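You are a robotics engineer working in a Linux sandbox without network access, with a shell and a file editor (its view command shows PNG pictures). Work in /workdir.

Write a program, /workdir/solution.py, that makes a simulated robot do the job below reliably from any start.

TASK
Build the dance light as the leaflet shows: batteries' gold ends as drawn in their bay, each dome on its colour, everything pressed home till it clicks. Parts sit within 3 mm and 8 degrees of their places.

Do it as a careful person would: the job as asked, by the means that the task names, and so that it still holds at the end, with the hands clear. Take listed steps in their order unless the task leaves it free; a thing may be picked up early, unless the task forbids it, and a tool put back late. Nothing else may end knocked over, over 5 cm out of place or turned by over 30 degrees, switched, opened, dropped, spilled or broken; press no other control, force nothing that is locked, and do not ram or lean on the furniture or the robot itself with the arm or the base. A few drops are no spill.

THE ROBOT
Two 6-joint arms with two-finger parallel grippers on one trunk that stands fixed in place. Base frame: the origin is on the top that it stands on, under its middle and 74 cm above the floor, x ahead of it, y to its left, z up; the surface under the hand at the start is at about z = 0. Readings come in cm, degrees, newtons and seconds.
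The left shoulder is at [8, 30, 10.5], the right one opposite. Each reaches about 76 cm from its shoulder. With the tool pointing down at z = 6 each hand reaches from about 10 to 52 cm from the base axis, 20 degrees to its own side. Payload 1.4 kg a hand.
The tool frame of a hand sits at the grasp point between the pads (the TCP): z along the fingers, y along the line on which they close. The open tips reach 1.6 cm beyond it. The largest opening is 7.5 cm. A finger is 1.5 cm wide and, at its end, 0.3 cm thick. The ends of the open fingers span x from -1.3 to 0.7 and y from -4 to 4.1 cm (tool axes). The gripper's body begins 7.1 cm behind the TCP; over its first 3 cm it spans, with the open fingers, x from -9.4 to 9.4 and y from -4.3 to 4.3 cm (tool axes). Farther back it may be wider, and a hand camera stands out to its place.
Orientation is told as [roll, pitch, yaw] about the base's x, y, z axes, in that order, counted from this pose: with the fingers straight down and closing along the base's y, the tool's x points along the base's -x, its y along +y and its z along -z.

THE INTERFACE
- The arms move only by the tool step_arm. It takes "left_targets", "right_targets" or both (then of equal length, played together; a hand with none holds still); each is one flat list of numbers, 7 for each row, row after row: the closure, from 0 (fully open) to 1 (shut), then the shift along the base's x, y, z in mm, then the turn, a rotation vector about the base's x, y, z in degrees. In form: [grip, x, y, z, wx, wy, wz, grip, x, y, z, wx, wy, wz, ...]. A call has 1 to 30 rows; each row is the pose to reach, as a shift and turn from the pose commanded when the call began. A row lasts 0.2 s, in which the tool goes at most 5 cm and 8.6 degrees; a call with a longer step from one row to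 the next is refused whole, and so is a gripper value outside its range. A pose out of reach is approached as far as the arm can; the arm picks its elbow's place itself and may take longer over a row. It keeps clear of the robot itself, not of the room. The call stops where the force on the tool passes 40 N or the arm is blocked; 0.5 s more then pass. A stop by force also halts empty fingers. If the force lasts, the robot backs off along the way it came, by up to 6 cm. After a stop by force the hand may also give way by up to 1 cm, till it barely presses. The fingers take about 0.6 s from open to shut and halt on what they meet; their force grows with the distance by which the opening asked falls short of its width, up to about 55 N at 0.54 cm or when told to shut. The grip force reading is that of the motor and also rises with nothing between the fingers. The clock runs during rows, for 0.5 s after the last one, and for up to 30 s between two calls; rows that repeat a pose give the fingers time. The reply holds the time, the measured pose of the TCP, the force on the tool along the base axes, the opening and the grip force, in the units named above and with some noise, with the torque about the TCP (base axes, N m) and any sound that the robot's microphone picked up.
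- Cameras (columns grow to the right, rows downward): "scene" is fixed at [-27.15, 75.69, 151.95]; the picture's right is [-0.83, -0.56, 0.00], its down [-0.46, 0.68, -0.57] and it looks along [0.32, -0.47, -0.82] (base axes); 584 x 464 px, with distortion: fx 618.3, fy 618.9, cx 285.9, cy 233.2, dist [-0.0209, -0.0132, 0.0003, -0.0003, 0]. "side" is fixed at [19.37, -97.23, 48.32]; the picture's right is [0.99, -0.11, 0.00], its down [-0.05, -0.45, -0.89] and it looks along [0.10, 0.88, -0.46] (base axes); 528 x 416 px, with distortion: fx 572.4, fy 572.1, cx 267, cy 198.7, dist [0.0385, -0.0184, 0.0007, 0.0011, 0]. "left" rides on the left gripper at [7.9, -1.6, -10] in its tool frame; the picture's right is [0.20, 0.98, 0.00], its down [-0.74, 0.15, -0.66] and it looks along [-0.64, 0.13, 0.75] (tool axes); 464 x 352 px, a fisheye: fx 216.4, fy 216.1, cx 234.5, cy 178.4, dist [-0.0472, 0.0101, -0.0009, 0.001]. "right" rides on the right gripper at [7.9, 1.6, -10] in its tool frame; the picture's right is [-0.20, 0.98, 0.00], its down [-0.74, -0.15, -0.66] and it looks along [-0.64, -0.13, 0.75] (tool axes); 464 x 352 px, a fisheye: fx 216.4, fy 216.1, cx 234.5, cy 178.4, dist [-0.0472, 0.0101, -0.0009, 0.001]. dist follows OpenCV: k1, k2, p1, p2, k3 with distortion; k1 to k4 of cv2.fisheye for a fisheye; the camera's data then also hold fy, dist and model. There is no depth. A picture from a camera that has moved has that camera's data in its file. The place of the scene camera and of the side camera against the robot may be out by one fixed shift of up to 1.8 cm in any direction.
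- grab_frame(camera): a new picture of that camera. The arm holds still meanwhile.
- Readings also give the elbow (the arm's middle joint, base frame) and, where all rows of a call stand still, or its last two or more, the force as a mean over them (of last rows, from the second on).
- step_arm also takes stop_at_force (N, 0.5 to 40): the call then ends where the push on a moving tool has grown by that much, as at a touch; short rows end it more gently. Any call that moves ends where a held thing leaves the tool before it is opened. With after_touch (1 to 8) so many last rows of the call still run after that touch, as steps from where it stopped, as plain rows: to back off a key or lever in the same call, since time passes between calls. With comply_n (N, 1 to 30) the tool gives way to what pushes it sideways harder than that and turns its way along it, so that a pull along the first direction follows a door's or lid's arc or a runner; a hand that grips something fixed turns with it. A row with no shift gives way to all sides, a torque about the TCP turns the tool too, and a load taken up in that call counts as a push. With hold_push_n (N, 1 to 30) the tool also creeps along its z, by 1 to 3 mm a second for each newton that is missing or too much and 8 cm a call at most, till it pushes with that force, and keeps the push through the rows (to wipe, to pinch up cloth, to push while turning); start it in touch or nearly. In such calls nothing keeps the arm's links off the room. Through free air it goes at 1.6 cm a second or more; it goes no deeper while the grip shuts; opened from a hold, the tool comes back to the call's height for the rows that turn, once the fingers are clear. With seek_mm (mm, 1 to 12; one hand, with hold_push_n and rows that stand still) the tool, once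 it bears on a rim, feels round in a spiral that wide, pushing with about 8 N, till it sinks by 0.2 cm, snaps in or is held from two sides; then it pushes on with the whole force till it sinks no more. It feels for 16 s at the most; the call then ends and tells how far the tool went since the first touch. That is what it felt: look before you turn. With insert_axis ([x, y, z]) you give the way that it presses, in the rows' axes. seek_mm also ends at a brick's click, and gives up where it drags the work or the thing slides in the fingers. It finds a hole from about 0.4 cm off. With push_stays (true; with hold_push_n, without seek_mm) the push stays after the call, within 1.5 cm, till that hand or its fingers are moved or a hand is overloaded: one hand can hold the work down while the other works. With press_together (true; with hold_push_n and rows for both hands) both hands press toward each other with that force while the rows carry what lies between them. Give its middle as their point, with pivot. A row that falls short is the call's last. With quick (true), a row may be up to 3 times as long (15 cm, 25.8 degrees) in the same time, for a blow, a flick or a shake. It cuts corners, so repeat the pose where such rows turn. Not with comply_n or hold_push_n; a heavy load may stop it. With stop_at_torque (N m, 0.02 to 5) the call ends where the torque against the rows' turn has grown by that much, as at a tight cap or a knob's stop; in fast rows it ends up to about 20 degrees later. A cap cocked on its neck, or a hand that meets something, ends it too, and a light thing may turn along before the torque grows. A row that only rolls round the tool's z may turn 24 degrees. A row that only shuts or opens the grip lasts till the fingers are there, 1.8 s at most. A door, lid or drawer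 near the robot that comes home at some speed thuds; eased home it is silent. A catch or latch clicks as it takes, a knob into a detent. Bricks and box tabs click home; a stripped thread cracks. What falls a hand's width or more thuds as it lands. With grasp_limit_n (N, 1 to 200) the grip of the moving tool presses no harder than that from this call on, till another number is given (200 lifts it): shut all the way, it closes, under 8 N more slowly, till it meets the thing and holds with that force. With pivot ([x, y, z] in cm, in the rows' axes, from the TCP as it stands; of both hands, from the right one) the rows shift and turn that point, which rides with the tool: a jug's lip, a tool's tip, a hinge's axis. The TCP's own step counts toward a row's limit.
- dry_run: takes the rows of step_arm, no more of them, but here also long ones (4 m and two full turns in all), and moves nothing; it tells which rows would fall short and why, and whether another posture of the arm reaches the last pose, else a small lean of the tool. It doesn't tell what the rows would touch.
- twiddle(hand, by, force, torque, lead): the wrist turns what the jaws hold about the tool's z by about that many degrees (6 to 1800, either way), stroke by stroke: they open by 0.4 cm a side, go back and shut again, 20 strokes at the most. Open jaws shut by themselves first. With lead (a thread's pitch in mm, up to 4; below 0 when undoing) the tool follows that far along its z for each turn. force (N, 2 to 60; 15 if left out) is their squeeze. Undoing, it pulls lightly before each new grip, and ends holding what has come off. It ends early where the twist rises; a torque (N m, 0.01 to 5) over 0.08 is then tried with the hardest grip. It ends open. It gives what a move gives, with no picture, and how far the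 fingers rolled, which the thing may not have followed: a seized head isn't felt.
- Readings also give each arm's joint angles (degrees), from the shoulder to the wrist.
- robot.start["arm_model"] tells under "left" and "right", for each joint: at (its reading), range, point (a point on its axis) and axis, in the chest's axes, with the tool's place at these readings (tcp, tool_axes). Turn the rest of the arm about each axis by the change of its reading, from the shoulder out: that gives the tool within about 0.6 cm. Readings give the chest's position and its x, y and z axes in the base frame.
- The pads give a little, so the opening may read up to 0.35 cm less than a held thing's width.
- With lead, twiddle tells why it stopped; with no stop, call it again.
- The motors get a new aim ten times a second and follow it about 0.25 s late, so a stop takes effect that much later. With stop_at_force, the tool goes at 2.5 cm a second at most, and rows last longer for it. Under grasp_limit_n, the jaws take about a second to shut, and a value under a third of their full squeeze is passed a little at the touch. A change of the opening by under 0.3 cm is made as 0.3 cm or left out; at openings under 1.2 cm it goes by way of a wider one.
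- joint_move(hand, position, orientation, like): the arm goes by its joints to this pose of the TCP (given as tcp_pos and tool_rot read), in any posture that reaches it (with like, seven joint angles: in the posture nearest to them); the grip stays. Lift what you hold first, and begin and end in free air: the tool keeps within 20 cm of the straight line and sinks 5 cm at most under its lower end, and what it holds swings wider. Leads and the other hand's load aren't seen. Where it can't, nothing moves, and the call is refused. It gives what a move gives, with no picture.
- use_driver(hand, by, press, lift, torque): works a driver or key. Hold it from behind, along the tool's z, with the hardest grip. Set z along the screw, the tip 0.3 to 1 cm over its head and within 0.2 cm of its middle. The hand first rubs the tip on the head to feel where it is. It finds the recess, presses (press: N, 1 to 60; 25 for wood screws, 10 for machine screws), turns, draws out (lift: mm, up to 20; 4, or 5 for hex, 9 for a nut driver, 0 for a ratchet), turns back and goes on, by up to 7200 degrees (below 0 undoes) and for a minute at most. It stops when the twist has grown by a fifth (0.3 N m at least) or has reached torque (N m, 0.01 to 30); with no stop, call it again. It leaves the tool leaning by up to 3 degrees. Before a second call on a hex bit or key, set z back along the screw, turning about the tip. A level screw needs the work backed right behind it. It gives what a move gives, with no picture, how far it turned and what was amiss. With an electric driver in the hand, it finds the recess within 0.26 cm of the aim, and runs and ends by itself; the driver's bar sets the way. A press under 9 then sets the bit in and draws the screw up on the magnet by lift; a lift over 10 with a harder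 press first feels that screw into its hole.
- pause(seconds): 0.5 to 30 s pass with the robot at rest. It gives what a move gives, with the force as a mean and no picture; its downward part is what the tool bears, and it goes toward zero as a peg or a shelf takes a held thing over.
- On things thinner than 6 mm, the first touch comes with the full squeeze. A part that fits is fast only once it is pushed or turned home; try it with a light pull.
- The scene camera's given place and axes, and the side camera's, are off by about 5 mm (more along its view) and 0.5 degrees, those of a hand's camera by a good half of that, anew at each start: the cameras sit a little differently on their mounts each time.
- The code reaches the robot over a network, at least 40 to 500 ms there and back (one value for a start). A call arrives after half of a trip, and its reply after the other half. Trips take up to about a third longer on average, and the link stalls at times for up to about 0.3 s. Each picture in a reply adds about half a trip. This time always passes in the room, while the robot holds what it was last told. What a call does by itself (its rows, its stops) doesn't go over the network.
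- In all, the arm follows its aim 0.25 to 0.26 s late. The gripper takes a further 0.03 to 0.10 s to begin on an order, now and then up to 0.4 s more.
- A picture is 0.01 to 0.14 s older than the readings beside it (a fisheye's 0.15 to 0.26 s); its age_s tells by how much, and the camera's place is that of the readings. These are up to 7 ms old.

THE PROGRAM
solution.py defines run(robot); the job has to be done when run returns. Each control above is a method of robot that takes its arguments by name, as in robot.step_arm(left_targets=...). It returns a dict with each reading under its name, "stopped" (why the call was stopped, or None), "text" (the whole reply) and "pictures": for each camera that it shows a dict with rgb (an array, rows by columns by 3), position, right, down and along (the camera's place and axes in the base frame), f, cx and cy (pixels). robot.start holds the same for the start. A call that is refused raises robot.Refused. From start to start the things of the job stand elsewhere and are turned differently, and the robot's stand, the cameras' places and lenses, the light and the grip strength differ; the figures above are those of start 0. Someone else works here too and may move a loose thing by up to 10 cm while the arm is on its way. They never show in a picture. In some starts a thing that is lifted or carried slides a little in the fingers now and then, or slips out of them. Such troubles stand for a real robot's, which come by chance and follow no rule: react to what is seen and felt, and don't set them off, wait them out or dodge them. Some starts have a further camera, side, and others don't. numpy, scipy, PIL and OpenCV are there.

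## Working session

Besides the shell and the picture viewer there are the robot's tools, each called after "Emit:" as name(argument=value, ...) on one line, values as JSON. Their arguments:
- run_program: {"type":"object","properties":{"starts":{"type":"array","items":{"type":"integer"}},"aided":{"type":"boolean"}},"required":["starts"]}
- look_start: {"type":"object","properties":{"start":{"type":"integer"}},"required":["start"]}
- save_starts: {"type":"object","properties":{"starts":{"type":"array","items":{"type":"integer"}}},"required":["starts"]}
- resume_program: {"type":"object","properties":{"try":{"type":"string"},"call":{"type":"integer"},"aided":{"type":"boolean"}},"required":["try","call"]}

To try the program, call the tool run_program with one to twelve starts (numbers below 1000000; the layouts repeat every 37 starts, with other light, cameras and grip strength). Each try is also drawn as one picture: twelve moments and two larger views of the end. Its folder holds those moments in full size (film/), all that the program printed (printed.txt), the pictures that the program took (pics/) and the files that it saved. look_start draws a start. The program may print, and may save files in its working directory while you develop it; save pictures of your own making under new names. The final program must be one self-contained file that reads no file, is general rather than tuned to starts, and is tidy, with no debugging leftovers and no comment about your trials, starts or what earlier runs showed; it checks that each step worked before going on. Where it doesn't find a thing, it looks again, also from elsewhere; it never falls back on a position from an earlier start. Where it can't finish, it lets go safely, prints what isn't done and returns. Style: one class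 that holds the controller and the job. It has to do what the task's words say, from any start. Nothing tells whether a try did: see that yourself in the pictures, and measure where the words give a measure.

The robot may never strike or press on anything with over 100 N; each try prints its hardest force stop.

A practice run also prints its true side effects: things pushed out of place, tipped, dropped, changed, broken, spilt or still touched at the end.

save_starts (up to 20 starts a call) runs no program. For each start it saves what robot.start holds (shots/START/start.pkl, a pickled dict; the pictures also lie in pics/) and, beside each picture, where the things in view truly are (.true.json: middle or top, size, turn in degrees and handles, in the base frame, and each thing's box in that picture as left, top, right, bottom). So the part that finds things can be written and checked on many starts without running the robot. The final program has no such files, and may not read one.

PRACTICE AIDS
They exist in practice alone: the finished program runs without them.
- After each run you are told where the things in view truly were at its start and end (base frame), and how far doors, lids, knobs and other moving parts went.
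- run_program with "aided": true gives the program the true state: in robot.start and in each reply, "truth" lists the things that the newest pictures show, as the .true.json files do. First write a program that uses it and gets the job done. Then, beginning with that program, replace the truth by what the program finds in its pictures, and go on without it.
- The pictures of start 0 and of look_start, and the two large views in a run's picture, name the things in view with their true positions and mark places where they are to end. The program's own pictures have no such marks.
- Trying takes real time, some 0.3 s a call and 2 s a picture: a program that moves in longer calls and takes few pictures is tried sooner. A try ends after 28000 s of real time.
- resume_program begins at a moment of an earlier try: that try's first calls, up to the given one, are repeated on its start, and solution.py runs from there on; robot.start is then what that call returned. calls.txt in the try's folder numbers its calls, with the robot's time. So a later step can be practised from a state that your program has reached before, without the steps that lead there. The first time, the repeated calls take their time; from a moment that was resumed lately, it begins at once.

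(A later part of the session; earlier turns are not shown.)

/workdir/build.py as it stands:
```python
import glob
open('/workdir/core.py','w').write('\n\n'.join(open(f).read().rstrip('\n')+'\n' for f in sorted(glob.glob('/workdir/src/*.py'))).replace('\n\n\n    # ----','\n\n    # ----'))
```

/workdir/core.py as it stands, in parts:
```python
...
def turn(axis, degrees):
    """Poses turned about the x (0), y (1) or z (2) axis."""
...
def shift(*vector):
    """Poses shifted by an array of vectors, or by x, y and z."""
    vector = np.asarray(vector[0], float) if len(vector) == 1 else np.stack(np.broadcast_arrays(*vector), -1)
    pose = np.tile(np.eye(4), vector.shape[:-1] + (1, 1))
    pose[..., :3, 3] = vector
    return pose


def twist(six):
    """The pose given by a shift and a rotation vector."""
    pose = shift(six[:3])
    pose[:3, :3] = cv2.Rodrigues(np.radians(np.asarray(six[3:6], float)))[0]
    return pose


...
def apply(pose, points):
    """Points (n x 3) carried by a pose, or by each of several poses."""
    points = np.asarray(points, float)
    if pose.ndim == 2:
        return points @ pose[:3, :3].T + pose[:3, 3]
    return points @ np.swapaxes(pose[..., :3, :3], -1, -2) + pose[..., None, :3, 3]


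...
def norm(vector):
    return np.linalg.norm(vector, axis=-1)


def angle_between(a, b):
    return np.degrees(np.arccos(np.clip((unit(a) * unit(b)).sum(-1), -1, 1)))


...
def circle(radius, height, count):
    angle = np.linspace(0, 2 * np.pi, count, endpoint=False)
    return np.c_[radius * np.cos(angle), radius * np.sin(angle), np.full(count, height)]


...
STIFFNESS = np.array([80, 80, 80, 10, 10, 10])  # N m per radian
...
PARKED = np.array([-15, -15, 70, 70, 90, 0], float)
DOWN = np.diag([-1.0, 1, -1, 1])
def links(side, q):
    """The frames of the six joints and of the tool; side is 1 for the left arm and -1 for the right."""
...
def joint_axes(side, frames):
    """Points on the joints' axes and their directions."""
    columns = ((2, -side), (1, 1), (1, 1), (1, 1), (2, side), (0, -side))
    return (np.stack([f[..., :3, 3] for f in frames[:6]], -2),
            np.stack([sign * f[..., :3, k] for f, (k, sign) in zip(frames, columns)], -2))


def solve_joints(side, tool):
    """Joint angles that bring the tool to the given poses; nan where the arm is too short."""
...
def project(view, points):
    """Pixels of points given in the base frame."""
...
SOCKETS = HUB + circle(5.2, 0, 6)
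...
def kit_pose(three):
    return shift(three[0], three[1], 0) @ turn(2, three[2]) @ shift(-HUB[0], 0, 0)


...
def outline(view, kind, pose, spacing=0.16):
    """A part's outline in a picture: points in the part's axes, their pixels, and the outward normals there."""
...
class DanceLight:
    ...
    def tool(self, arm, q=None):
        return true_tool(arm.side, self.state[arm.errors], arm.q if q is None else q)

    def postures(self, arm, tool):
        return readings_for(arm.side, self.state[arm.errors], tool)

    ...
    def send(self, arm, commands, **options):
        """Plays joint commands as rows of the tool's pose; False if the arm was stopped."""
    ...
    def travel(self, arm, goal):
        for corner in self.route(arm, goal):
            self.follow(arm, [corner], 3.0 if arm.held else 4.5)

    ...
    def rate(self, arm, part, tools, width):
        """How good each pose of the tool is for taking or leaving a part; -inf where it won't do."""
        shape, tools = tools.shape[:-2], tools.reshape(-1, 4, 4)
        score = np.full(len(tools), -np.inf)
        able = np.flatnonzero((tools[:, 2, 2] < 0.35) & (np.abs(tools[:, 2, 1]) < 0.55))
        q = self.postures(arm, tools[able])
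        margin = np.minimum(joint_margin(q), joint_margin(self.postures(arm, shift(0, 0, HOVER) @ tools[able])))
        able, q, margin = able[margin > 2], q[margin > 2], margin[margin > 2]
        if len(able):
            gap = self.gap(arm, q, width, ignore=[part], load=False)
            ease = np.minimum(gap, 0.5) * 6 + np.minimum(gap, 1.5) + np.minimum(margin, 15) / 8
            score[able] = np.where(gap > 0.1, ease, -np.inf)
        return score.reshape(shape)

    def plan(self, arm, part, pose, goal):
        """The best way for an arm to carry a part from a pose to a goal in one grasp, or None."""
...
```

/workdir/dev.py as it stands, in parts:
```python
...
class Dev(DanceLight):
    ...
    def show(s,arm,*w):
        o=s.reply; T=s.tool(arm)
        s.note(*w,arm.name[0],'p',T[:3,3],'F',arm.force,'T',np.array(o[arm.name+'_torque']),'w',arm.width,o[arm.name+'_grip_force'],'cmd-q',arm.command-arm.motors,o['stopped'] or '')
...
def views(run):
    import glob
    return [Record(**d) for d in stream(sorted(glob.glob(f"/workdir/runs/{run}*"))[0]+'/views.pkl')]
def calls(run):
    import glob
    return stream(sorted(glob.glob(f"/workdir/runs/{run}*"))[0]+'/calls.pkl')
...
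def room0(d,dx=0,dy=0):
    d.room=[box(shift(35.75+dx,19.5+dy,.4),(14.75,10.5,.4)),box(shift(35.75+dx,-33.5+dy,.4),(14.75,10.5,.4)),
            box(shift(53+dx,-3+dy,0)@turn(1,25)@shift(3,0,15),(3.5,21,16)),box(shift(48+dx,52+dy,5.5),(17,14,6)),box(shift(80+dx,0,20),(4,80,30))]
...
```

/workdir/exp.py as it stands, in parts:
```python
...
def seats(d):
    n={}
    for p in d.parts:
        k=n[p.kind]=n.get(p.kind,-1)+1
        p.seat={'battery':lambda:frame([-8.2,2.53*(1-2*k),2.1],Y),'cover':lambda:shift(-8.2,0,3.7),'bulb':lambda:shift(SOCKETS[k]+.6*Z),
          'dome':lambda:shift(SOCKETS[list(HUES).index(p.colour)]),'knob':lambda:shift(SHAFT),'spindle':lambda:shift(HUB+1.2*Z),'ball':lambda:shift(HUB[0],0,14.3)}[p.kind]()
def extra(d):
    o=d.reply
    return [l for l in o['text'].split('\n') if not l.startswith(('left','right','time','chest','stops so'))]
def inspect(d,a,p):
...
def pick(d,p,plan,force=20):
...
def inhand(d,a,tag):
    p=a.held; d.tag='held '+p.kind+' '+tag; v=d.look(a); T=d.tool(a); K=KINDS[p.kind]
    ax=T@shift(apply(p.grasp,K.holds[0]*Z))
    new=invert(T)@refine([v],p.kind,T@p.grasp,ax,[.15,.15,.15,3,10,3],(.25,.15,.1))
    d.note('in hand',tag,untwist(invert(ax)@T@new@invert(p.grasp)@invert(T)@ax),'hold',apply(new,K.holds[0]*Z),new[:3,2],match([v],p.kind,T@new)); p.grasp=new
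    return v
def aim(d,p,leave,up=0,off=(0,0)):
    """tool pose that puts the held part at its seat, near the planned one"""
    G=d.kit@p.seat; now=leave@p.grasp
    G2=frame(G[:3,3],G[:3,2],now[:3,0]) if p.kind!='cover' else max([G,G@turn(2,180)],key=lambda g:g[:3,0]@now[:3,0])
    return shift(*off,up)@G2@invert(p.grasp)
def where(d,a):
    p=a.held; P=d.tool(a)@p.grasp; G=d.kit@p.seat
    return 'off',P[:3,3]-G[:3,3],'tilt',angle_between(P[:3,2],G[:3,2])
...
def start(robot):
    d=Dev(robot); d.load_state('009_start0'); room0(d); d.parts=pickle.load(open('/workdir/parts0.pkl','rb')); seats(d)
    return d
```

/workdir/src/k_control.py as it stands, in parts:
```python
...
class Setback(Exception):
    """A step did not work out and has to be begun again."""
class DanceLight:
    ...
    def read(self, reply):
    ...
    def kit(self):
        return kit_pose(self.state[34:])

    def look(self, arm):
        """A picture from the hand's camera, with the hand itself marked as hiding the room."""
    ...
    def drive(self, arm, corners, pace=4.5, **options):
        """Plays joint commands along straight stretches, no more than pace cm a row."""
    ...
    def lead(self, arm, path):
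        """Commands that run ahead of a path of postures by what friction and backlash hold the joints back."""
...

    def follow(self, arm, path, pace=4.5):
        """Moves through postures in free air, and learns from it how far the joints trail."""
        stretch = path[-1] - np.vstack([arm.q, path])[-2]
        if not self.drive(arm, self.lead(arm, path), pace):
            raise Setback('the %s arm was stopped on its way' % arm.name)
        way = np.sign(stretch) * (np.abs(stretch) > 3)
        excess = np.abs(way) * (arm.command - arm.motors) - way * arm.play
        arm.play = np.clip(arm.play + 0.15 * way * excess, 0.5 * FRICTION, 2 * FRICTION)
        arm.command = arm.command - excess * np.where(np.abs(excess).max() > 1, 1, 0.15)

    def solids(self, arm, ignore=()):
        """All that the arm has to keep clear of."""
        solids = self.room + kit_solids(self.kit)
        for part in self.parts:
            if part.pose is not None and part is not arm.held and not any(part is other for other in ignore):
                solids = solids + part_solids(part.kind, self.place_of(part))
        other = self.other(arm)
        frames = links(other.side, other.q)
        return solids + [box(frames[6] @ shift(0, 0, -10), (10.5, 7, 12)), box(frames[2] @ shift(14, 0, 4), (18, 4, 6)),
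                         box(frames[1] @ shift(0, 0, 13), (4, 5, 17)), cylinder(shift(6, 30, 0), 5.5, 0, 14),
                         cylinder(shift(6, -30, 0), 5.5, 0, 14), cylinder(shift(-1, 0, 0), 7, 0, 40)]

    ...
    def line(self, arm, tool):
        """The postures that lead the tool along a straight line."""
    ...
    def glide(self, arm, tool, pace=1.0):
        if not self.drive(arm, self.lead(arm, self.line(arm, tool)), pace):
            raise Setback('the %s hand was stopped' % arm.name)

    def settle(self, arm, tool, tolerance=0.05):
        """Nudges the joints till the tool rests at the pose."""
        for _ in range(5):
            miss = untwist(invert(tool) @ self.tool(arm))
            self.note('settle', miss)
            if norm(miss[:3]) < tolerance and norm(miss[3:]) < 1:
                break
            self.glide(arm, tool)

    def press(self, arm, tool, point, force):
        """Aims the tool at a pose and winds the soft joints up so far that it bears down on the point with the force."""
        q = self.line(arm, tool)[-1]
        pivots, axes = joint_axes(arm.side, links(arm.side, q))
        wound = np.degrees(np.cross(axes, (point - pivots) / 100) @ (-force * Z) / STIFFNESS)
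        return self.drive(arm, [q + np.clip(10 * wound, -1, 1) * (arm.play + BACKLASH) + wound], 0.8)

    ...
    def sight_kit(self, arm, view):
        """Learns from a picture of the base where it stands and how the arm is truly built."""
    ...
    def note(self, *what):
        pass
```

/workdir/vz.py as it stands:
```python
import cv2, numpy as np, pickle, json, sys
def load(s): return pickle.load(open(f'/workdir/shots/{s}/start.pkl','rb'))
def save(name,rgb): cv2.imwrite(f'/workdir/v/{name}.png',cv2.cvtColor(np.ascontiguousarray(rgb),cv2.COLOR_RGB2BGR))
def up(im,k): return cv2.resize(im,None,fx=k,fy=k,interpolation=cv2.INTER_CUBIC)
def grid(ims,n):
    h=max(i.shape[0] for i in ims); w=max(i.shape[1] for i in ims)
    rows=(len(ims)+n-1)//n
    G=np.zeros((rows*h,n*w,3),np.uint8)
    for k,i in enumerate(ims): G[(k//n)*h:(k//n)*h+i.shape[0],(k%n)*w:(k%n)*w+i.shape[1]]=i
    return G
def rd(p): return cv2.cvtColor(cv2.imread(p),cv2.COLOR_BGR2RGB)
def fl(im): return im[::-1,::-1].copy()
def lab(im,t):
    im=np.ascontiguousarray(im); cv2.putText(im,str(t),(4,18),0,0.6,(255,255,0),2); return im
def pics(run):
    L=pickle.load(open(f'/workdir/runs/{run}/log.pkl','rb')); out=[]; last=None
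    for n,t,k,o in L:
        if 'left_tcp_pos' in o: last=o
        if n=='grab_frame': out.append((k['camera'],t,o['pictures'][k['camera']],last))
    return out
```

```bash
cd /workdir
cat > t12.py <<'E'
from dev import *
import vz,sys
def crop2(v,c,h,parts,kit=None,S=300):
    u=project(v,c); k=216/norm(v.pose[:3,3]-c); z=S/2/(h*k)
    im=cv2.warpAffine(v.rgb,np.array([[z,0,S/2-z*u[0]],[0,z,S/2-z*u[1]]]),(S,S),flags=cv2.INTER_CUBIC)
    im=(255*(im/255.)**.75).astype(np.uint8)
    def dots(px,col):
        for p in px:
            a=(p-u)*z+S/2
            if abs(a).max()<1e3: cv2.circle(im,tuple(int(x*16) for x in a),10,col,-1,cv2.LINE_AA,4)
    for kind,pose in parts: dots(outline(v,kind,pose).pixels,(255,0,255))
    if kit is not None:
        for s in SOCKETS:
            for r,hh,n in ((1.9,0,30),(1.08,.6,20),(.4,.6,10)): dots(project(v,apply(kit,s+circle(r,hh,n))),(0,255,255))
    return im
def heldcrops(run,kind,h=3,S=300):
    ims=[]
    for v in views(run):
        if v.held and v.held['kind']==kind:
            P=v.tool@v.held['grasp']
            ims.append(vz.lab(vz.fl(crop2(v,apply(v.tool,[0,0,1.3]),h,[(kind,P)],kit_pose(v.state[34:]),S)),f'{v.call} {v.tag[5:]}'))
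        elif v.tag=='left '+kind: ims.append(vz.lab(vz.fl(crop2(v,apply(v.tool,[0,0,1.3])-3*Z,h,[],kit_pose(v.state[34:]),S)),f'{v.call} {v.tag}'))
    return ims
if __name__=='__main__':
    vz.save('a',vz.grid(heldcrops(sys.argv[1],sys.argv[2],float(sys.argv[3])),5))
E
python3 t12.py 013 bulb 3; python3 -c "
from dev import *
print([k for n,f,a,o in calls('013') if 'snap' in o['text'] for k in o.items() if 'snap' in str(k[1]) and k[0]!='text'])"; grep settle runs/013_start0/printed.txt | head -40
```

```text
[('heard', 'snap'), ('heard', 'snap'), ('heard', 'snap'), ('heard', 'snap')]
[11 77s] settle [-0.05  0.03  0.12 -0.04  0.33  0.34]
[12 78s] settle [ 0.05  0.06  0.19 -0.06  0.35 -0.08]
[13 79s] settle [ 0.04  0.05  0.   -0.08 -0.14  0.02]
[22 90s] settle [ 0.07  0.01  0.18 -0.19  0.11 -0.01]
[23 91s] settle [-0.05  0.07  0.03 -0.02 -0.02 -0.09]
[24 92s] settle [ 0.01  0.1  -0.03 -0.04  0.15  0.1 ]
[25 93s] settle [-0.03 -0.11  0.06  0.02 -0.07  0.08]
[26 94s] settle [ 0.06 -0.03  0.13 -0.1   0.08  0.09]
[49 125s] settle [ 0.06  0.05 -0.02  0.    0.33  0.02]
[58 135s] settle [ 0.1   0.06  0.04 -0.14  0.05  0.04]
[59 136s] settle [-0.1  -0.19 -0.14  0.33 -0.28  0.12]
[60 137s] settle [ 0.02 -0.04 -0.1   0.02  0.11  0.03]
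[61 138s] settle [ 0.07  0.13  0.19 -0.37  0.06 -0.01]
[62 139s] settle [ 0.05  0.12  0.02 -0.3   0.06  0.24]
[86 171s] settle [ 0.09  0.01  0.11 -0.05  0.34 -0.02]
[87 172s] settle [-0.01 -0.06  0.06  0.11  0.11 -0.12]
[96 185s] settle [-0.01  0.03  0.18 -0.12  0.08 -0.28]
[97 186s] settle [ 0.04  0.07  0.07 -0.21  0.15 -0.16]
[98 187s] settle [-0.06 -0.05  0.02  0.08 -0.01  0.15]
[99 188s] settle [-0.01 -0.09  0.05  0.03 -0.08 -0.07]
[100 189s] settle [ 0.13  0.08  0.1  -0.3   0.23  0.02]
[127 228s] settle [ 0.05  0.06  0.09 -0.16  0.02  0.18]
[128 229s] settle [ 0.01  0.04  0.05 -0.05  0.03  0.04]
[137 244s] settle [ 0.16  0.03 -0.08  0.24 -0.26  0.17]
[138 244s] settle [ 0.01  0.08 -0.14  0.1  -0.25  0.12]
[139 246s] settle [ 0.01  0.06 -0.17  0.05  0.13  0.2 ]
[140 246s] settle [ 0.06  0.04 -0.27 -0.19 -0.15  0.05]
[141 248s] settle [ 0.12 -0.07  0.03  0.04 -0.16 -0.12]
[166 284s] settle [ 0.08  0.07  0.07 -0.21  0.47  0.01]
[167 285s] settle [ 0.03  0.09  0.01 -0.29 -0.03  0.05]
[176 299s] settle [ 0.04 -0.12  0.14 -0.01  0.06 -0.06]
[177 300s] settle [-0.29 -0.09  0.33  0.15  0.06  0.09]
[178 300s] settle [-0.06  0.01  0.13 -0.14 -0.02 -0.33]
[179 301s] settle [-0.02 -0.07 -0.1   0.11 -0.01 -0.14]
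[180 303s] settle [ 0.01 -0.08 -0.07  0.23 -0.04  0.57]
```

View /workdir/v/a.png

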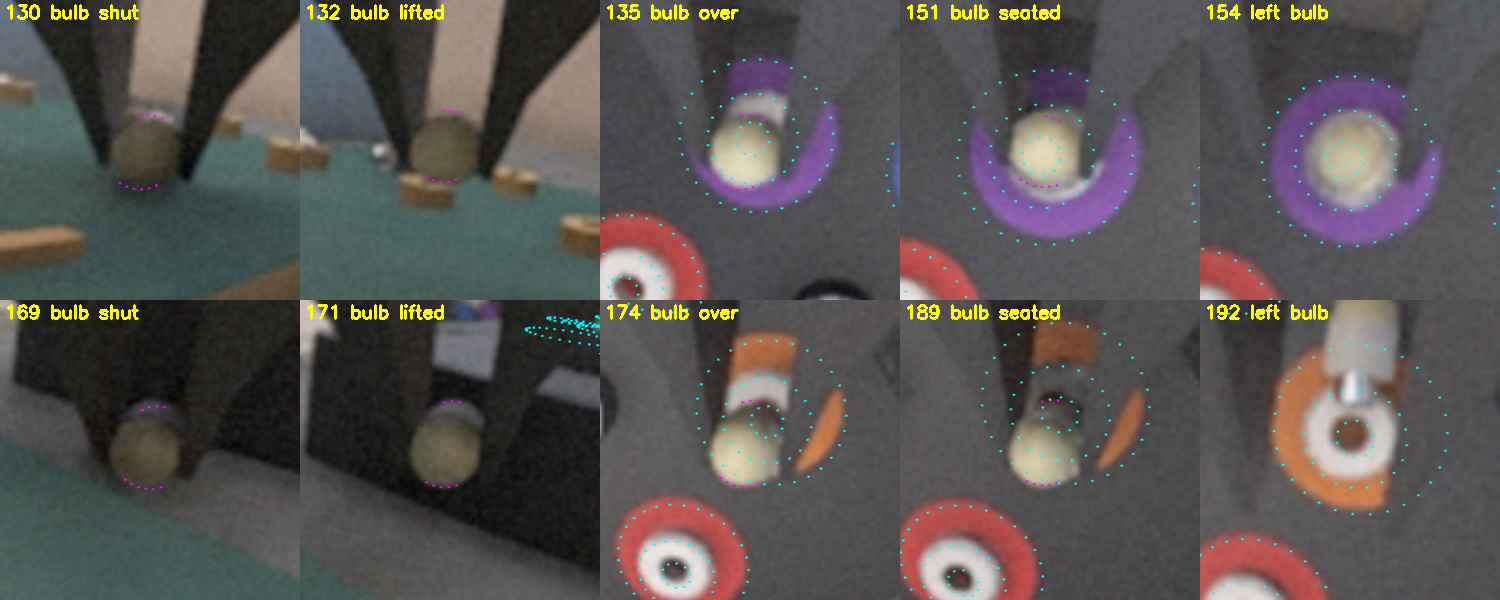

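```bash
cd /workdir; cat > t13.py <<'E'
from dev import *
def trace(run,name,side,state='009_start0'):
    A=pickle.load(open(f'runs/{state}/state.pkl','rb'))[2][0 if side>0 else 1]
    T=links(side,A[2])[6]; out=[]
    def mot(o):
        pose=shift(o[name+'_tcp_pos']); pose[:3,:3]=Rotation.from_euler('xyz',o[name+'_tool_rot'],degrees=True).as_matrix()
        return pose@DOWN
    for n,f,k,o in calls(run):
        if f=='step_arm' and name+'_targets' in k:
            r=np.array(k[name+'_targets'][-6:]); T=T.copy(); T[:3,:3]=twist(np.r_[0,0,0,r[3:]])[:3,:3]@T[:3,:3]; T[:3,3]+=r[:3]/10
            if o['stopped']: T=mot(o)
            out.append((n,len(k[name+'_targets'])//7,solve_joints(side,T),solve_joints(side,mot(o)),np.delete(o[name+'_joint angles'],2)))
    return out
if __name__=='__main__':
  O=trace('013','left',1)
  for (n0,_,c0,q0,t0),(n,rows,c,q,t) in zip(O,O[1:]):
    if 21<=n<=27 or 57<=n<=63 or 136<=n<=142 or 175<=n<=181: print(n,rows,'dc',c-c0,'dq',q-q0,'c-q',c-q)
E
python3 t13.py
```

```text
21 2 dc [  2.35  -6.67  11.51 -10.96   5.56  -0.94] dq [ 2.41 -4.73 10.22 -9.99  5.51 -0.46] c-q [ 0.31 -1.07  0.2  -0.18  0.53 -0.13]
22 1 dc [-0.79 -0.25  0.78 -0.83 -0.89  0.73] dq [-0.31 -0.17  0.75 -0.68 -0.08  0.37] c-q [-0.18 -1.15  0.23 -0.33 -0.28  0.23]
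23 1 dc [-0.05  0.   -0.89  0.82 -0.05 -0.72] dq [-0.16 -0.23 -0.02  0.01 -0.07 -0.19] c-q [-0.06 -0.92 -0.65  0.49 -0.26 -0.29]
24 2 dc [ 0.67  1.49 -0.14  0.1  -0.   -0.  ] dq [ 0.32  0.05 -0.09  0.23 -0.11 -0.15] c-q [ 0.29  0.52 -0.7   0.36 -0.15 -0.14]
25 1 dc [ 0.1   0.06 -0.05 -0.83  0.79  0.71] dq [ 0.18  0.31 -0.29 -0.18  0.27  0.25] c-q [ 0.21  0.28 -0.46 -0.29  0.37  0.32]
26 1 dc [-0.72 -1.08  1.    0.73 -0.74  0.  ] dq [-0.31 -0.12  0.29 -0.04 -0.15  0.01] c-q [-0.2  -0.68  0.25  0.48 -0.21  0.31]
27 1 dc [-0.07 -0.17 -0.8   0.09  0.   -0.  ] dq [-0.11  0.03 -0.09  0.19 -0.03 -0.09] c-q [-0.16 -0.87 -0.46  0.37 -0.18  0.41]
57 1 dc [ 1.47 -3.43  6.71 -6.52  3.16  0.92] dq [ 1.43 -1.32  5.38 -5.34  3.38  0.92] c-q [ 0.38 -1.28  0.13 -0.18  0.36  0.42]
58 1 dc [ 0.05 -0.21  0.7  -0.85 -0.93  0.  ] dq [ 0.12 -0.64  0.77 -0.75 -0.31  0.06] c-q [ 0.31 -0.85  0.06 -0.28 -0.26  0.36]
59 1 dc [-0.73  1.43 -1.06 -0.   -0.04 -0.79] dq [-0.25  0.17 -0.63 -0.06  0.01 -0.2 ] c-q [-0.18  0.41 -0.37 -0.23 -0.31 -0.22]
60 1 dc [-0.08 -0.    1.03  0.86 -0.04  0.67] dq [-0.1   0.04  0.1   0.35 -0.15  0.15] c-q [-0.15  0.37  0.56  0.29 -0.2   0.3 ]
61 1 dc [ 0.   -0.93  0.3  -0.76  0.85 -0.  ] dq [ 0.05 -0.07  0.67 -0.38  0.4   0.07] c-q [-0.2  -0.49  0.19 -0.09  0.25  0.23]
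62 1 dc [-0.   -0.06 -1.38  0.76 -0.76 -0.67] dq [-0.04 -0.04 -0.35  0.32 -0.16 -0.34] c-q [-0.16 -0.51 -0.84  0.34 -0.34 -0.09]
63 1 dc [ 0.   -0.03 -0.   -0.75 -0.13  0.69] dq [-0.01  0.02  0.04 -0.39  0.02  0.26] c-q [-0.15 -0.56 -0.88 -0.02 -0.48  0.34]
136 2 dc [ -2.59   1.19  -7.21   5.71 -10.8   -2.2 ] dq [-2.62  1.35 -6.46  5.42 -9.57 -1.74] c-q [-0.13  0.78 -1.15  0.74 -0.47 -0.45]
137 3 dc [ 0.92 -1.56  1.62 -1.37 -0.   -0.11] dq [ 0.36  0.12  0.14 -0.33 -0.21 -0.32] c-q [ 0.42 -0.9   0.33 -0.31 -0.26 -0.24]
138 1 dc [ 0.17 -0.38  0.3  -0.3   1.1   0.59] dq [ 0.19 -0.08  0.09 -0.13  0.1   0.27] c-q [ 0.4  -1.2   0.54 -0.48  0.74  0.08]
139 1 dc [-0.   -0.08 -0.    0.    0.23 -0.  ] dq [ 0.11 -0.18  0.45 -0.31  0.4  -0.02] c-q [ 0.29 -1.1   0.09 -0.18  0.58  0.09]
140 1 dc [-0.93  0.   -0.    0.01 -1.15  0.01] dq [-0.37 -0.35  0.25 -0.19 -0.43 -0.12] c-q [-0.28 -0.76 -0.16  0.02 -0.15  0.22]
141 2 dc [-0.07  1.54  0.07 -0.03  0.9   0.07] dq [-0.26  0.09  0.47 -0.38  0.11  0.04] c-q [-0.08  0.69 -0.56  0.37  0.63  0.24]
142 1 dc [ 0.82  0.16 -1.02  0.01  0.16  0.07] dq [ 0.36  0.08 -0.82  0.19  0.07  0.1 ] c-q [ 0.37  0.76 -0.75  0.19  0.73  0.2 ]
175 2 dc [ 1.36  0.65  1.23 -2.34  1.64  0.7 ] dq [ 0.8   1.3  -0.03 -0.94  0.27  0.56] c-q [ 0.43  0.42  0.25 -0.73  0.5   0.65]
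176 2 dc [ 0.1  -1.44  1.1  -1.07  0.41  0.14] dq [ 0.24 -0.19  0.43 -1.03  0.45  0.43] c-q [ 0.3  -0.83  0.92 -0.76  0.46  0.36]
177 1 dc [-0.92 -0.39  0.07  0.01 -0.   -0.71] dq [-0.34 -0.3   1.44 -1.36  0.01 -0.03] c-q [-0.28 -0.93 -0.45  0.61  0.45 -0.32]
178 1 dc [-0.1   0.02 -1.58  1.51 -0.   -0.29] dq [-0.02  0.06 -0.76  1.3   0.06 -0.08] c-q [-0.36 -0.97 -1.27  0.82  0.38 -0.53]
179 1 dc [-0.08  0.   -0.    0.   -0.   -0.09] dq [-0.18 -0.12 -0.25  0.14 -0.08 -0.16] c-q [-0.26 -0.85 -1.02  0.68  0.47 -0.46]
180 2 dc [ 0.95 -0.    1.09 -1.11 -0.   -0.  ] dq [ 0.35 -0.01 -0.03 -0.25  0.12 -0.46] c-q [ 0.35 -0.84  0.1  -0.18  0.35  0.  ]
181 1 dc [ 0.06 -0.03  0.32  0.88 -1.24  0.97] dq [ 0.15 -0.27  0.33  0.42 -0.13  0.66] c-q [ 0.26 -0.61  0.09  0.27 -0.76  0.32]
```

```bash
cd /workdir; cat > solution.py <<'E'
import sys
sys.path.insert(0,'/workdir')
from exp import *
def run(robot):
    d=start(robot); L,R=d.arms; a=L
    T=shift(30,-2,14)@turn(2,-50)@turn(1,-10)@DOWN
    d.travel(a,d.postures(a,T)); print(a.q)
    def seq(name,dq,rows,n,lead=True):
        if lead:
            for k in range(3): d.send(a,a.command+np.sign(dq)*np.array([[.25],[.5],[.75]]))
        out=[]
        for k in range(n):
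            q0=a.motors; d.send(a,a.command+dq*(np.arange(1,rows+1)/rows)[:,None])
            out.append(np.r_[a.command-a.motors, 10*(links(1,a.motors)[6][:3,3]-links(1,q0+dq)[6][:3,3])])
        out=np.array(out); print(name,dq,rows,'cmd step mm',10*norm(links(1,a.command+dq)[6][:3,3]-links(1,a.command)[6][:3,3]).round(2),'\n mean c-q',out[:,:6].mean(0),'sd',out[:,:6].std(0),'step err mm rms',np.sqrt((out[:,6:]**2).mean(0)))
        print(out[:,6:].T.round(1))
    u=np.array([1,1,-1,1,1,1.])
    seq('A',.02*u,1,10); seq('B',.08*u,1,10,0); seq('B2',.08*u,4,8,0); seq('C',-.5*u,1,8); seq('D',.5*u,6,8)
    w=np.array([0,0,0,1,1,0.])
    seq('E',.1*w,1,10,0); seq('F',np.array([.08,0,0,0,0,0]),1,10,0)
E
```

```text
(no output)
```

Emit:
resume_program(try="009_start0", call=39)

```text
start 0: the program ran to its end; ended at 154 s after 76 calls; force stops 0; side effects: none; picture: runs/014_start0/film.png
truly, at the start (base frame, cm): dance light base middle [34.9, -7.5, 2.6], turned -81.0 degrees; battery middle [25.5, 18.2, 2.1], turned -90.0 degrees; battery middle [25.5, 12.6, 2.1], turned -90.0 degrees; battery cover middle [28.0, 26.0, 1.7], turned -90.0 degrees; led bulb middle [43.5, 31.8, 0.7], turned 43.0 degrees; led bulb middle [33.0, 6.8, 0.7], turned 37.0 degrees; led bulb middle [43.1, 24.3, 1.5], turned -114.0 degrees; led bulb middle [46.8, 12.7, 1.5], turned 122.0 degrees; led bulb middle [51.3, 30.4, 0.7], turned 56.0 degrees; led bulb middle [32.0, 14.0, 1.5], turned 119.0 degrees; red dome middle [45.2, -50.8, 1.4], turned -161.0 degrees; orange dome middle [15.4, -27.4, 1.4], turned -179.0 degrees; yellow dome middle [29.5, -41.7, 2.2], turned 66.0 degrees; green dome middle [17.0, -32.8, 1.4], turned 65.0 degrees; blue dome middle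 [30.5, -27.8, 2.5], turned -90.0 degrees; purple dome middle [24.0, -24.6, 2.2], turned -129.0 degrees
truly, at the end (base frame, cm): dance light base middle [34.9, -7.5, 2.6], turned -81.0 degrees; battery middle [25.5, 18.2, 2.1], turned -90.0 degrees; battery middle [25.5, 12.6, 2.1], turned -90.0 degrees; battery cover middle [28.0, 26.0, 1.7], turned -90.0 degrees; led bulb middle [43.5, 31.8, 0.7], turned 43.0 degrees; led bulb middle [33.0, 6.8, 0.7], turned 37.0 degrees; led bulb middle [43.1, 24.3, 1.5], turned -114.0 degrees; led bulb middle [46.8, 12.7, 1.5], turned 122.0 degrees; led bulb middle [51.3, 30.4, 0.7], turned 56.0 degrees; led bulb middle [32.0, 14.0, 1.5], turned 119.0 degrees; red dome middle [45.2, -50.8, 1.4], turned -161.0 degrees; orange dome middle [15.4, -27.4, 1.4], turned -179.0 degrees; yellow dome middle [29.5, -41.7, 2.2], turned 66.0 degrees; green dome middle [17.0, -32.8, 1.4], turned 65.0 degrees; blue dome middle [30.5, -27.8, 2.5], turned -90.0 degrees; purple dome middle [24.0, -24.6, 2.2], turned -129.0 degrees
[53.38 29.55 61.7  77.42 90.37  3.42]
A [ 0.02  0.02 -0.02  0.02  0.02  0.02] 1 cmd step mm 0.1 
 mean c-q [ 0.76 -0.36  0.97 -0.47  0.88  0.81] sd [0.02 0.04 0.02 0.04 0.05 0.04] step err mm rms [0.18 0.09 0.06]
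[[-0.1  0.1  0.1  0.1  0.1 -0.5  0.1  0.1 -0.   0.1]
 [-0.   0.1 -0.   0.1 -0.  -0.2 -0.   0.1  0.1 -0. ]
 [ 0.   0.   0.   0.   0.   0.1  0.   0.   0.   0. ]]
B [ 0.08  0.08 -0.08  0.08  0.08  0.08] 1 cmd step mm 0.4 
 mean c-q [ 0.71 -0.47  1.39 -0.79  0.71  0.71] sd [0.11 0.15 0.22 0.21 0.19 0.09] step err mm rms [0.32 0.15 0.25]
[[ 0.3 -0.4  0.2 -0.1  0.3 -0.1 -0.1 -0.3 -0.7  0.2]
 [ 0.2 -0.1  0.2 -0.2  0.2 -0.1 -0.2 -0.1 -0.  -0. ]
 [ 0.2  0.2  0.3  0.2  0.2  0.1  0.1  0.1 -0.6  0.1]]
B2 [ 0.08  0.08 -0.08  0.08  0.08  0.08] 4 cmd step mm 0.4 
 mean c-q [ 0.69 -0.49  1.41 -0.81  0.68  0.65] sd [0.07 0.27 0.39 0.25 0.13 0.11] step err mm rms [0.45 0.21 0.28]
[[-0.5  0.3  0.2  0.4 -0.5  0.8  0.2 -0.3]
 [-0.   0.2  0.2  0.1 -0.2 -0.3  0.2 -0.3]
 [ 0.1 -0.3  0.2  0.3  0.2 -0.6 -0.  -0. ]]
C [-0.5 -0.5  0.5 -0.5 -0.5 -0.5] 1 cmd step mm 2.7 
 mean c-q [ 0.09 -2.09  2.1  -1.55 -0.59 -0.11] sd [0.07 0.12 0.11 0.08 0.15 0.12] step err mm rms [0.2  0.44 0.94]
[[-0.2 -0.4 -0.2  0.  -0.  -0.   0.3 -0.2]
 [ 0.1  0.  -0.3  0.4 -0.5  0.8 -0.5 -0.3]
 [ 0.4 -0.6  0.5 -1.2  1.7  0.6 -0.8  1. ]]
D [ 0.5  0.5 -0.5  0.5  0.5  0.5] 6 cmd step mm 2.7 
 mean c-q [ 0.74 -0.39  1.29 -0.79  0.66  0.83] sd [0.1  0.17 0.27 0.25 0.19 0.17] step err mm rms [0.38 0.73 0.46]
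[[-0.2  0.4 -0.6 -0.4  0.4 -0.1 -0.4  0. ]
 [ 0.9  0.9 -1.1  0.4  0.1 -0.8  0.3  0.7]
 [ 0.7  0.1 -0.6 -0.1 -0.4  0.6 -0.   0.6]]
E [0.  0.  0.  0.1 0.1 0. ] 1 cmd step mm 0.5 
 mean c-q [ 0.67 -0.65  1.66 -0.9   0.61  0.7 ] sd [0.04 0.03 0.15 0.18 0.16 0.12] step err mm rms [0.59 0.38 0.39]
[[-0.   0.2  0.9 -0.  -0.1  0.5 -1.4 -0.   0.6 -0.1]
 [-0.6 -0.3 -0.  -0.4 -0.5 -0.2  0.6 -0.1  0.4 -0.1]
 [-0.  -0.  -0.   0.2 -0.2 -0.  -0.7 -0.3  0.3 -0.8]]
F [0.08 0.   0.   0.   0.   0.  ] 1 cmd step mm 0.6 
 mean c-q [ 0.61 -0.69  1.28 -0.75  0.49  0.42] sd [0.05 0.03 0.1  0.04 0.04 0.12] step err mm rms [0.49 0.26 0.19]
[[ 0.4 -0.1 -0.2 -1.   0.4  0.5 -0.5  0.3 -0.  -0.6]
 [ 0.3  0.   0.1 -0.4  0.2  0.3 -0.4  0.2 -0.1 -0.3]
 [-0.1  0.  -0.3 -0.3  0.   0.   0.1 -0.1  0.1  0.4]]
```

```bash
cd /workdir; cat > t14.py <<'E'
from dev import *
import sys
NAMES={'bulb':('bulb',.65),'battery':('battery',0),'cover':('cover',.9),'dome':('dome',1.7),'knob':('wheel',.9),'spindle':('spindle',2.6),'ball':('ball',0)}
def check(run):
  for v in views(run):
    if v.held:
        kind=v.held['kind']; P=v.tool@v.held['grasp']; c=apply(P,NAMES[kind][1]*Z)
        T=[t for t in v.truth if NAMES[kind][0] in t['name'] and norm(np.array(t['centre'])-c)<2]
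        if T: t=T[0]; e=c-t['centre']; print(v.call,v.tag,'est-true',e,'tool',v.tool[:3,:3].T@e,'tilt',round(angle_between(P[:3,2],Z)),t['tilt'],t['centre'])
        else: print(v.call,v.tag,'none')
if __name__=='__main__': check(sys.argv[1])
E
python3 t14.py 013; python3 -c "
from t13 import *
for n,r,c,q,t in trace('014','left',1)[:8]: print(n,r,c-q)"
```

```text
15 held battery shut est-true [-0.08 -0.03 -0.29] tool [ 0.08 -0.03  0.29] tilt 90 9 [25.5, 18.2, 2.1]
17 held battery lifted est-true [-0.04  0.   -0.31] tool [0.04 0.   0.31] tilt 94 9 [25.5, 18.2, 4.4]
20 held battery over est-true [ 0.11  0.1  -0.34] tool [-0.11  0.08  0.35] tilt 90 9 [36.0, 1.0, 7.1]
36 held battery seated est-true [ 0.06  0.16 -0.76] tool [0.06 0.14 0.76] tilt 90 11 [36.2, 0.9, 2.1]
51 held battery shut est-true [-0.1  -0.   -0.22] tool [ 0.1  -0.    0.22] tilt 90 10 [25.5, 12.6, 2.1]
53 held battery lifted est-true [-0.11  0.01 -0.19] tool [0.11 0.01 0.19] tilt 92 9 [25.6, 12.6, 4.6]
56 held battery over est-true [ 0.13  0.15 -0.29] tool [-0.13  0.13  0.29] tilt 90 10 [31.1, 0.1, 7.2]
72 held battery seated est-true [ 0.05  0.17 -0.63] tool [-0.    0.16  0.64] tilt 90 11 [31.2, 0.1, 2.1]
89 held cover shut est-true [-0.24  0.13  0.  ] tool [ 0.23  0.13 -0.05] tilt 1 0 [28.0, 25.9, 1.7]
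91 held cover lifted est-true [-0.19  0.08 -0.06] tool [0.2  0.08 0.03] tilt 1 0 [27.8, 26.0, 4.1]
94 held cover over est-true [0.08 0.14 0.14] tool [-0.13  0.12 -0.12] tilt 0 1 [33.4, 0.5, 6.4]
110 held cover seated est-true [-0.02  0.13 -0.13] tool [0.03 0.14 0.13] tilt 0 0 [33.7, 0.5, 4.5]
130 held bulb shut est-true [-0.17  0.3   0.07] tool [-0.06  0.34 -0.05] tilt 90 90 [32.0, 13.9, 1.5]
132 held bulb lifted est-true [-0.11  0.23  0.15] tool [-0.12  0.26 -0.09] tilt 87 90 [31.9, 14.2, 4.0]
135 held bulb over est-true [ 0.07 -0.04 -0.2 ] tool [-0.08  0.05  0.2 ] tilt 0 1 [31.2, -13.4, 7.2]
151 held bulb seated est-true [-0.1   0.04 -0.44] tool [-0.31 -0.05  0.33] tilt 1 1 [31.3, -13.5, 5.3]
169 held bulb shut est-true [-0.17 -0.15  0.05] tool [-0.05 -0.22 -0.02] tilt 90 90 [33.1, 6.9, 0.7]
171 held bulb lifted est-true [-0.09 -0.08 -0.  ] tool [-0.01 -0.12  0.01] tilt 93 90 [32.8, 7.0, 3.2]
174 held bulb over est-true [-0.02  0.15 -0.43] tool [-0.41  0.09  0.15] tilt 0 3 [40.4, -11.9, 7.8]
189 held bulb seated est-true [-0.16  0.17 -0.39] tool [-0.36  0.22  0.16] tilt 3 5 [40.2, -12.5, 6.0]
3 12 [-0.12  1.43 -1.9   1.3   0.37  0.19]
4 3 [ 0.29  1.09 -1.27  0.93  0.75  0.31]
5 3 [ 0.31  0.8  -0.92  0.65  0.67  0.43]
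6 3 [ 0.33  0.4  -0.27  0.26  0.77  0.45]
7 1 [ 0.32  0.43 -0.3   0.29  0.79  0.44]
8 1 [ 0.33  0.46 -0.33  0.31  0.82  0.55]
9 1 [ 0.34  0.45 -0.31  0.32  0.84  0.56]
10 1 [ 0.36  0.47 -0.33  0.34  0.86  0.58]
```

```bash
cd /workdir
python3 - <<'E'
s=open('/workdir/src/k_control.py').read()
a=s.index('    def follow(self'); b=s.index('    def solids(self')
s=s[:a]+'''    def follow(self, arm, path, pace=4.5):
        if not self.drive(arm, self.lead(arm, path), pace):
            raise Setback('the %s arm was stopped on its way' % arm.name)

'''+s[b:]
s=s.replace('''        if not self.drive(arm, self.lead(arm, self.line(arm, tool)), pace):
            raise Setback('the %s hand was stopped' % arm.name)
''','''        self.follow(arm, self.line(arm, tool), pace)
''').replace("            self.glide(arm, tool)\n","            self.glide(arm, tool, 0.15)\n")
open('/workdir/src/k_control.py','w').write(s)
E
python3 build.py
cat >> exp.py <<'E'
def true_of(d,name,near):
    T=[t for t in d.robot.truth if name in t['name'] and norm(np.array(t['centre'])-near)<3]
    return (np.array(T[0]['centre'])-near,T[0]['tilt']) if T else None
def guess_command(d,a):
    o=d.reply; fr=links(a.side,a.motors); p,ax=joint_axes(a.side,fr); F=np.array(o.get(a.name+'_mean force',o[a.name+'_ft_force'])); M=np.array(o[a.name+'_torque'])
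    tau=(np.cross(ax,(fr[6][:3,3]-p)/100)@F)+ax@M
    return a.motors-np.degrees(tau/STIFFNESS)
E
cat > solution.py <<'E'
import sys
sys.path.insert(0,'/workdir')
from exp import *
def run(robot):
    d=start(robot); L,R=d.arms; P=d.parts; a=L; p=P[4]; p.seat=shift(SOCKETS[1]+.6*Z)
    inspect(d,a,p); plan=d.plan(a,p,p.pose,d.kit@p.seat); d.note(plan.lean)
    pick(d,p,plan,35); entry=.6
    d.travel(a,d.postures(a,aim(d,p,plan.leave,entry+1.5)))
    v=inhand(d,a,'over'); d.note(d.sight_kit(a,v)); G=(d.kit@p.seat)[:3,3]
    for off in ((0,0),(.3,0),(0,-.3),(-.25,.15)):
        d.glide(a,aim(d,p,plan.leave,entry+.6,off),.5); T=aim(d,p,plan.leave,entry+.2,off); d.glide(a,T,.2); d.settle(a,T,.08)
        d.look(a); d.note('before',*where(d,a),'true',true_of(d,'bulb',G+.7*Z))
        d.send(a,np.array([a.command]*5),hold_push_n=8,seek_mm=5,insert_axis=[0,0,-1]); d.show(a,'seek',*where(d,a),extra(d))
        d.look(a); d.note('true',true_of(d,'bulb',G+.7*Z),'guess',guess_command(d,a)-a.motors)
        a.command=guess_command(d,a)
        d.press(a,d.tool(a),G,0); d.show(a,'eased',*where(d,a))
        d.glide(a,shift(0,0,2)@d.tool(a),.5); d.show(a,'up',*where(d,a))
        x=a.command-a.motors; a.command=a.motors+np.clip(x,-a.play,a.play)
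        inhand(d,a,'again')
E
```

```text
(no output)
```

Emit:
resume_program(try="009_start0", call=39, aided=true)

```text
start 0: the program crashed; ended at 73 s after 7 calls; force stops 0; side effects: none; picture: runs/015_start0/film.png
truly, at the start (base frame, cm): dance light base middle [34.9, -7.5, 2.6], turned -81.0 degrees; battery middle [25.5, 18.2, 2.1], turned -90.0 degrees; battery middle [25.5, 12.6, 2.1], turned -90.0 degrees; battery cover middle [28.0, 26.0, 1.7], turned -90.0 degrees; led bulb middle [43.5, 31.8, 0.7], turned 43.0 degrees; led bulb middle [33.0, 6.8, 0.7], turned 37.0 degrees; led bulb middle [43.1, 24.3, 1.5], turned -114.0 degrees; led bulb middle [46.8, 12.7, 1.5], turned 122.0 degrees; led bulb middle [51.3, 30.4, 0.7], turned 56.0 degrees; led bulb middle [32.0, 14.0, 1.5], turned 119.0 degrees; red dome middle [45.2, -50.8, 1.4], turned -161.0 degrees; orange dome middle [15.4, -27.4, 1.4], turned -179.0 degrees; yellow dome middle [29.5, -41.7, 2.2], turned 66.0 degrees; green dome middle [17.0, -32.8, 1.4], turned 65.0 degrees; blue dome middle [30.5, -27.8, 2.5], turned -90.0 degrees; purple dome middle [24.0, -24.6, 2.2], turned -129.0 degrees
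truly, at the end (base frame, cm): dance light base middle [34.9, -7.5, 2.6], turned -81.0 degrees; battery middle [25.5, 18.2, 2.1], turned -90.0 degrees; battery middle [25.5, 12.6, 2.1], turned -90.0 degrees; battery cover middle [28.0, 26.0, 1.7], turned -90.0 degrees; led bulb middle [43.5, 31.8, 0.7], turned 43.0 degrees; led bulb middle [33.0, 6.8, 0.7], turned 37.0 degrees; led bulb middle [43.1, 24.3, 1.5], turned -114.0 degrees; led bulb middle [46.8, 12.7, 1.5], turned 122.0 degrees; led bulb middle [51.3, 30.4, 0.7], turned 56.0 degrees; led bulb middle [32.0, 14.0, 1.5], turned 119.0 degrees; red dome middle [45.2, -50.8, 1.4], turned -161.0 degrees; orange dome middle [15.4, -27.4, 1.4], turned -179.0 degrees; yellow dome middle [29.5, -41.7, 2.2], turned 66.0 degrees; green dome middle [17.0, -32.8, 1.4], turned 65.0 degrees; blue dome middle [30.5, -27.8, 2.5], turned -90.0 degrees; purple dome middle [24.0, -24.6, 2.2], turned -129.0 degrees
[7 72s] inspect bulb [ 0.04  0.04 -0.01] [-0.63  0.78  0.01] 0.73
Traceback (most recent call last):
  File "solution.py", line 6, in run
    inspect(d,a,p); plan=d.plan(a,p,p.pose,d.kit@p.seat); d.note(plan.lean)
                                                                 ^^^^^^^^^
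AttributeError: 'NoneType' object has no attribute 'lean'
```

```bash
cd /workdir; cut -c1-420 runs/015_start0/printed.txt | sed 's/ T \[.*cmd-q/ c-q/' | head -70
```

```text
[7 72s] inspect bulb [ 0.04  0.04 -0.01] [-0.63  0.78  0.01] 0.73
Traceback (most recent call last):
  File "solution.py", line 6, in run
    inspect(d,a,p); plan=d.plan(a,p,p.pose,d.kit@p.seat); d.note(plan.lean)
                                                                 ^^^^^^^^^
AttributeError: 'NoneType' object has no attribute 'lean'
```

```bash
cd /workdir; sed -i 's/np.where(gap > 0.1, ease/np.where(gap > 0.03, ease/' src/m_plan.py; python3 build.py; cat > t15.py <<'E'
from exp import *
import core
class Fake(DanceLight):
    def __init__(s,start=0,run='009_start0'):
        class R: pass
        r=R(); r.start=pickle.load(open(f'/workdir/shots/{start}/start.pkl','rb')); super().__init__(r)
        s.state,s.covariance,A,n=pickle.load(open(f'/workdir/runs/{run}/state.pkl','rb'))
        for a in s.arms: a.q=PARKED.copy()
if __name__=='__main__':
  d=Fake(); room0(d); d.parts=pickle.load(open('parts0.pkl','rb')); seats(d)
  for i,p in enumerate(d.parts):
    for a in d.arms:
        for k in (range(6) if p.kind=='bulb' else [0]):
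            if p.kind=='bulb': p.seat=shift(SOCKETS[k]+.6*Z)
            pl=d.plan(a,p,p.pose,d.kit@p.seat)
            if pl: print(i,p.kind,p.colour,a.name,k,round(pl.score,1),pl.lean,pl.depth,pl.take[:3,2],pl.leave[:3,2])
E
python3 t15.py
```

```text
0 battery None left 0 15.5 -100 0.7 [ 0.17  0.   -0.99] [ 0.17  0.03 -0.98]
0 battery None right 0 13.2 -120 0.7 [ 0.5   0.01 -0.87] [ 0.49  0.08 -0.87]
1 battery None left 0 15.5 -90 0.7 [ 0.01  0.   -1.  ] [-0. -0. -1.]
1 battery None right 0 15.1 -110 0.7 [ 0.36  0.01 -0.93] [ 0.34  0.05 -0.94]
2 cover None left 0 16.6 -10 0.7 [ 0.19  0.01 -0.98] [ 0.17  0.03 -0.98]
4 bulb None left 0 9.3 55 0.3 [ 0.36 -0.45 -0.82] [ 0.81  0.14 -0.57]
4 bulb None left 3 9.9 55 0.3 [ 0.36 -0.45 -0.82] [ 0.81  0.14 -0.57]
4 bulb None left 4 9.9 55 0.3 [ 0.36 -0.45 -0.82] [ 0.81  0.14 -0.57]
4 bulb None left 5 9.9 55 0.3 [ 0.36 -0.45 -0.82] [ 0.81  0.14 -0.57]
8 bulb None left 0 10.2 40 0.3 [ 0.69  0.34 -0.64] [ 0.63  0.11 -0.77]
8 bulb None left 1 9.9 50 0.3 [ 0.58  0.29 -0.77] [-0.38 -0.66 -0.64]
8 bulb None left 2 10.2 40 0.3 [ 0.69  0.34 -0.64] [ 0.6   0.22 -0.77]
8 bulb None left 3 10.2 40 0.3 [ 0.69  0.34 -0.64] [ 0.6   0.22 -0.77]
8 bulb None left 4 10.2 40 0.3 [ 0.69  0.34 -0.64] [-0.41 -0.49 -0.77]
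8 bulb None left 5 10.2 40 0.3 [ 0.69  0.34 -0.64] [ 0.63  0.11 -0.77]
8 bulb None right 0 10.2 40 0.3 [ 0.69  0.34 -0.64] [ 0.41 -0.49 -0.77]
8 bulb None right 1 10.2 40 0.3 [ 0.69  0.34 -0.64] [ 0.41 -0.49 -0.77]
8 bulb None right 2 10.2 40 0.3 [ 0.69  0.34 -0.64] [ 0.49 -0.41 -0.77]
8 bulb None right 3 10.2 40 0.3 [ 0.69  0.34 -0.64] [-0.22  0.6  -0.77]
8 bulb None right 4 10.2 40 0.3 [ 0.69  0.34 -0.64] [ 0.49 -0.41 -0.77]
8 bulb None right 5 10.2 40 0.3 [ 0.69  0.34 -0.64] [-0.22  0.6  -0.77]
9 dome red right 0 16.6 45 0.7 [ 0.26 -0.65 -0.71] [ 0.12  0.7  -0.71]
10 dome orange left 0 8.7 40 0.45 [-0.19 -0.78 -0.6 ] [ 0.63  0.11 -0.77]
10 dome orange right 0 12.4 -50 0.7 [-0.11 -0.65 -0.75] [ 0.66  0.38 -0.64]
11 dome yellow right 0 14.1 50 0.3 [ 0.58 -0.25 -0.77] [-0.13  0.75 -0.64]
12 dome green right 0 15.5 -60 0.7 [-0.46  0.19 -0.87] [ 0.66  0.56 -0.5 ]
13 dome blue left 0 16.9 -45 0.7 [ 0.24 -0.67 -0.7 ] [ 0.35 -0.61 -0.71]
13 dome blue right 0 17.6 -5 0.7 [-0.    0.08 -1.  ] [ 0.07  0.06 -1.  ]
14 dome purple right 0 14.9 -65 0.7 [-0.33  0.25 -0.91] [ 0.85 -0.31 -0.42]
15 knob None right 0 15.7 0 0.45 [-0.01 -0.   -1.  ] [ 0.  0. -1.]
16 spindle None right 0 18.9 -10 0.7 [ 0.15  0.08 -0.99] [ 0.15  0.09 -0.98]
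17 ball None left 0 17.0 -70 0.7 [ 0.72 -0.6  -0.36] [-0.16 -0.93 -0.34]
17 ball None right 0 18.6 -30 0.7 [ 0.31 -0.36 -0.88] [ 0.47  0.17 -0.87]
```

```bash
cd /workdir; sed -i 's/p=P\[4\]/p=P[8]/' solution.py
```

```text
(no output)
```

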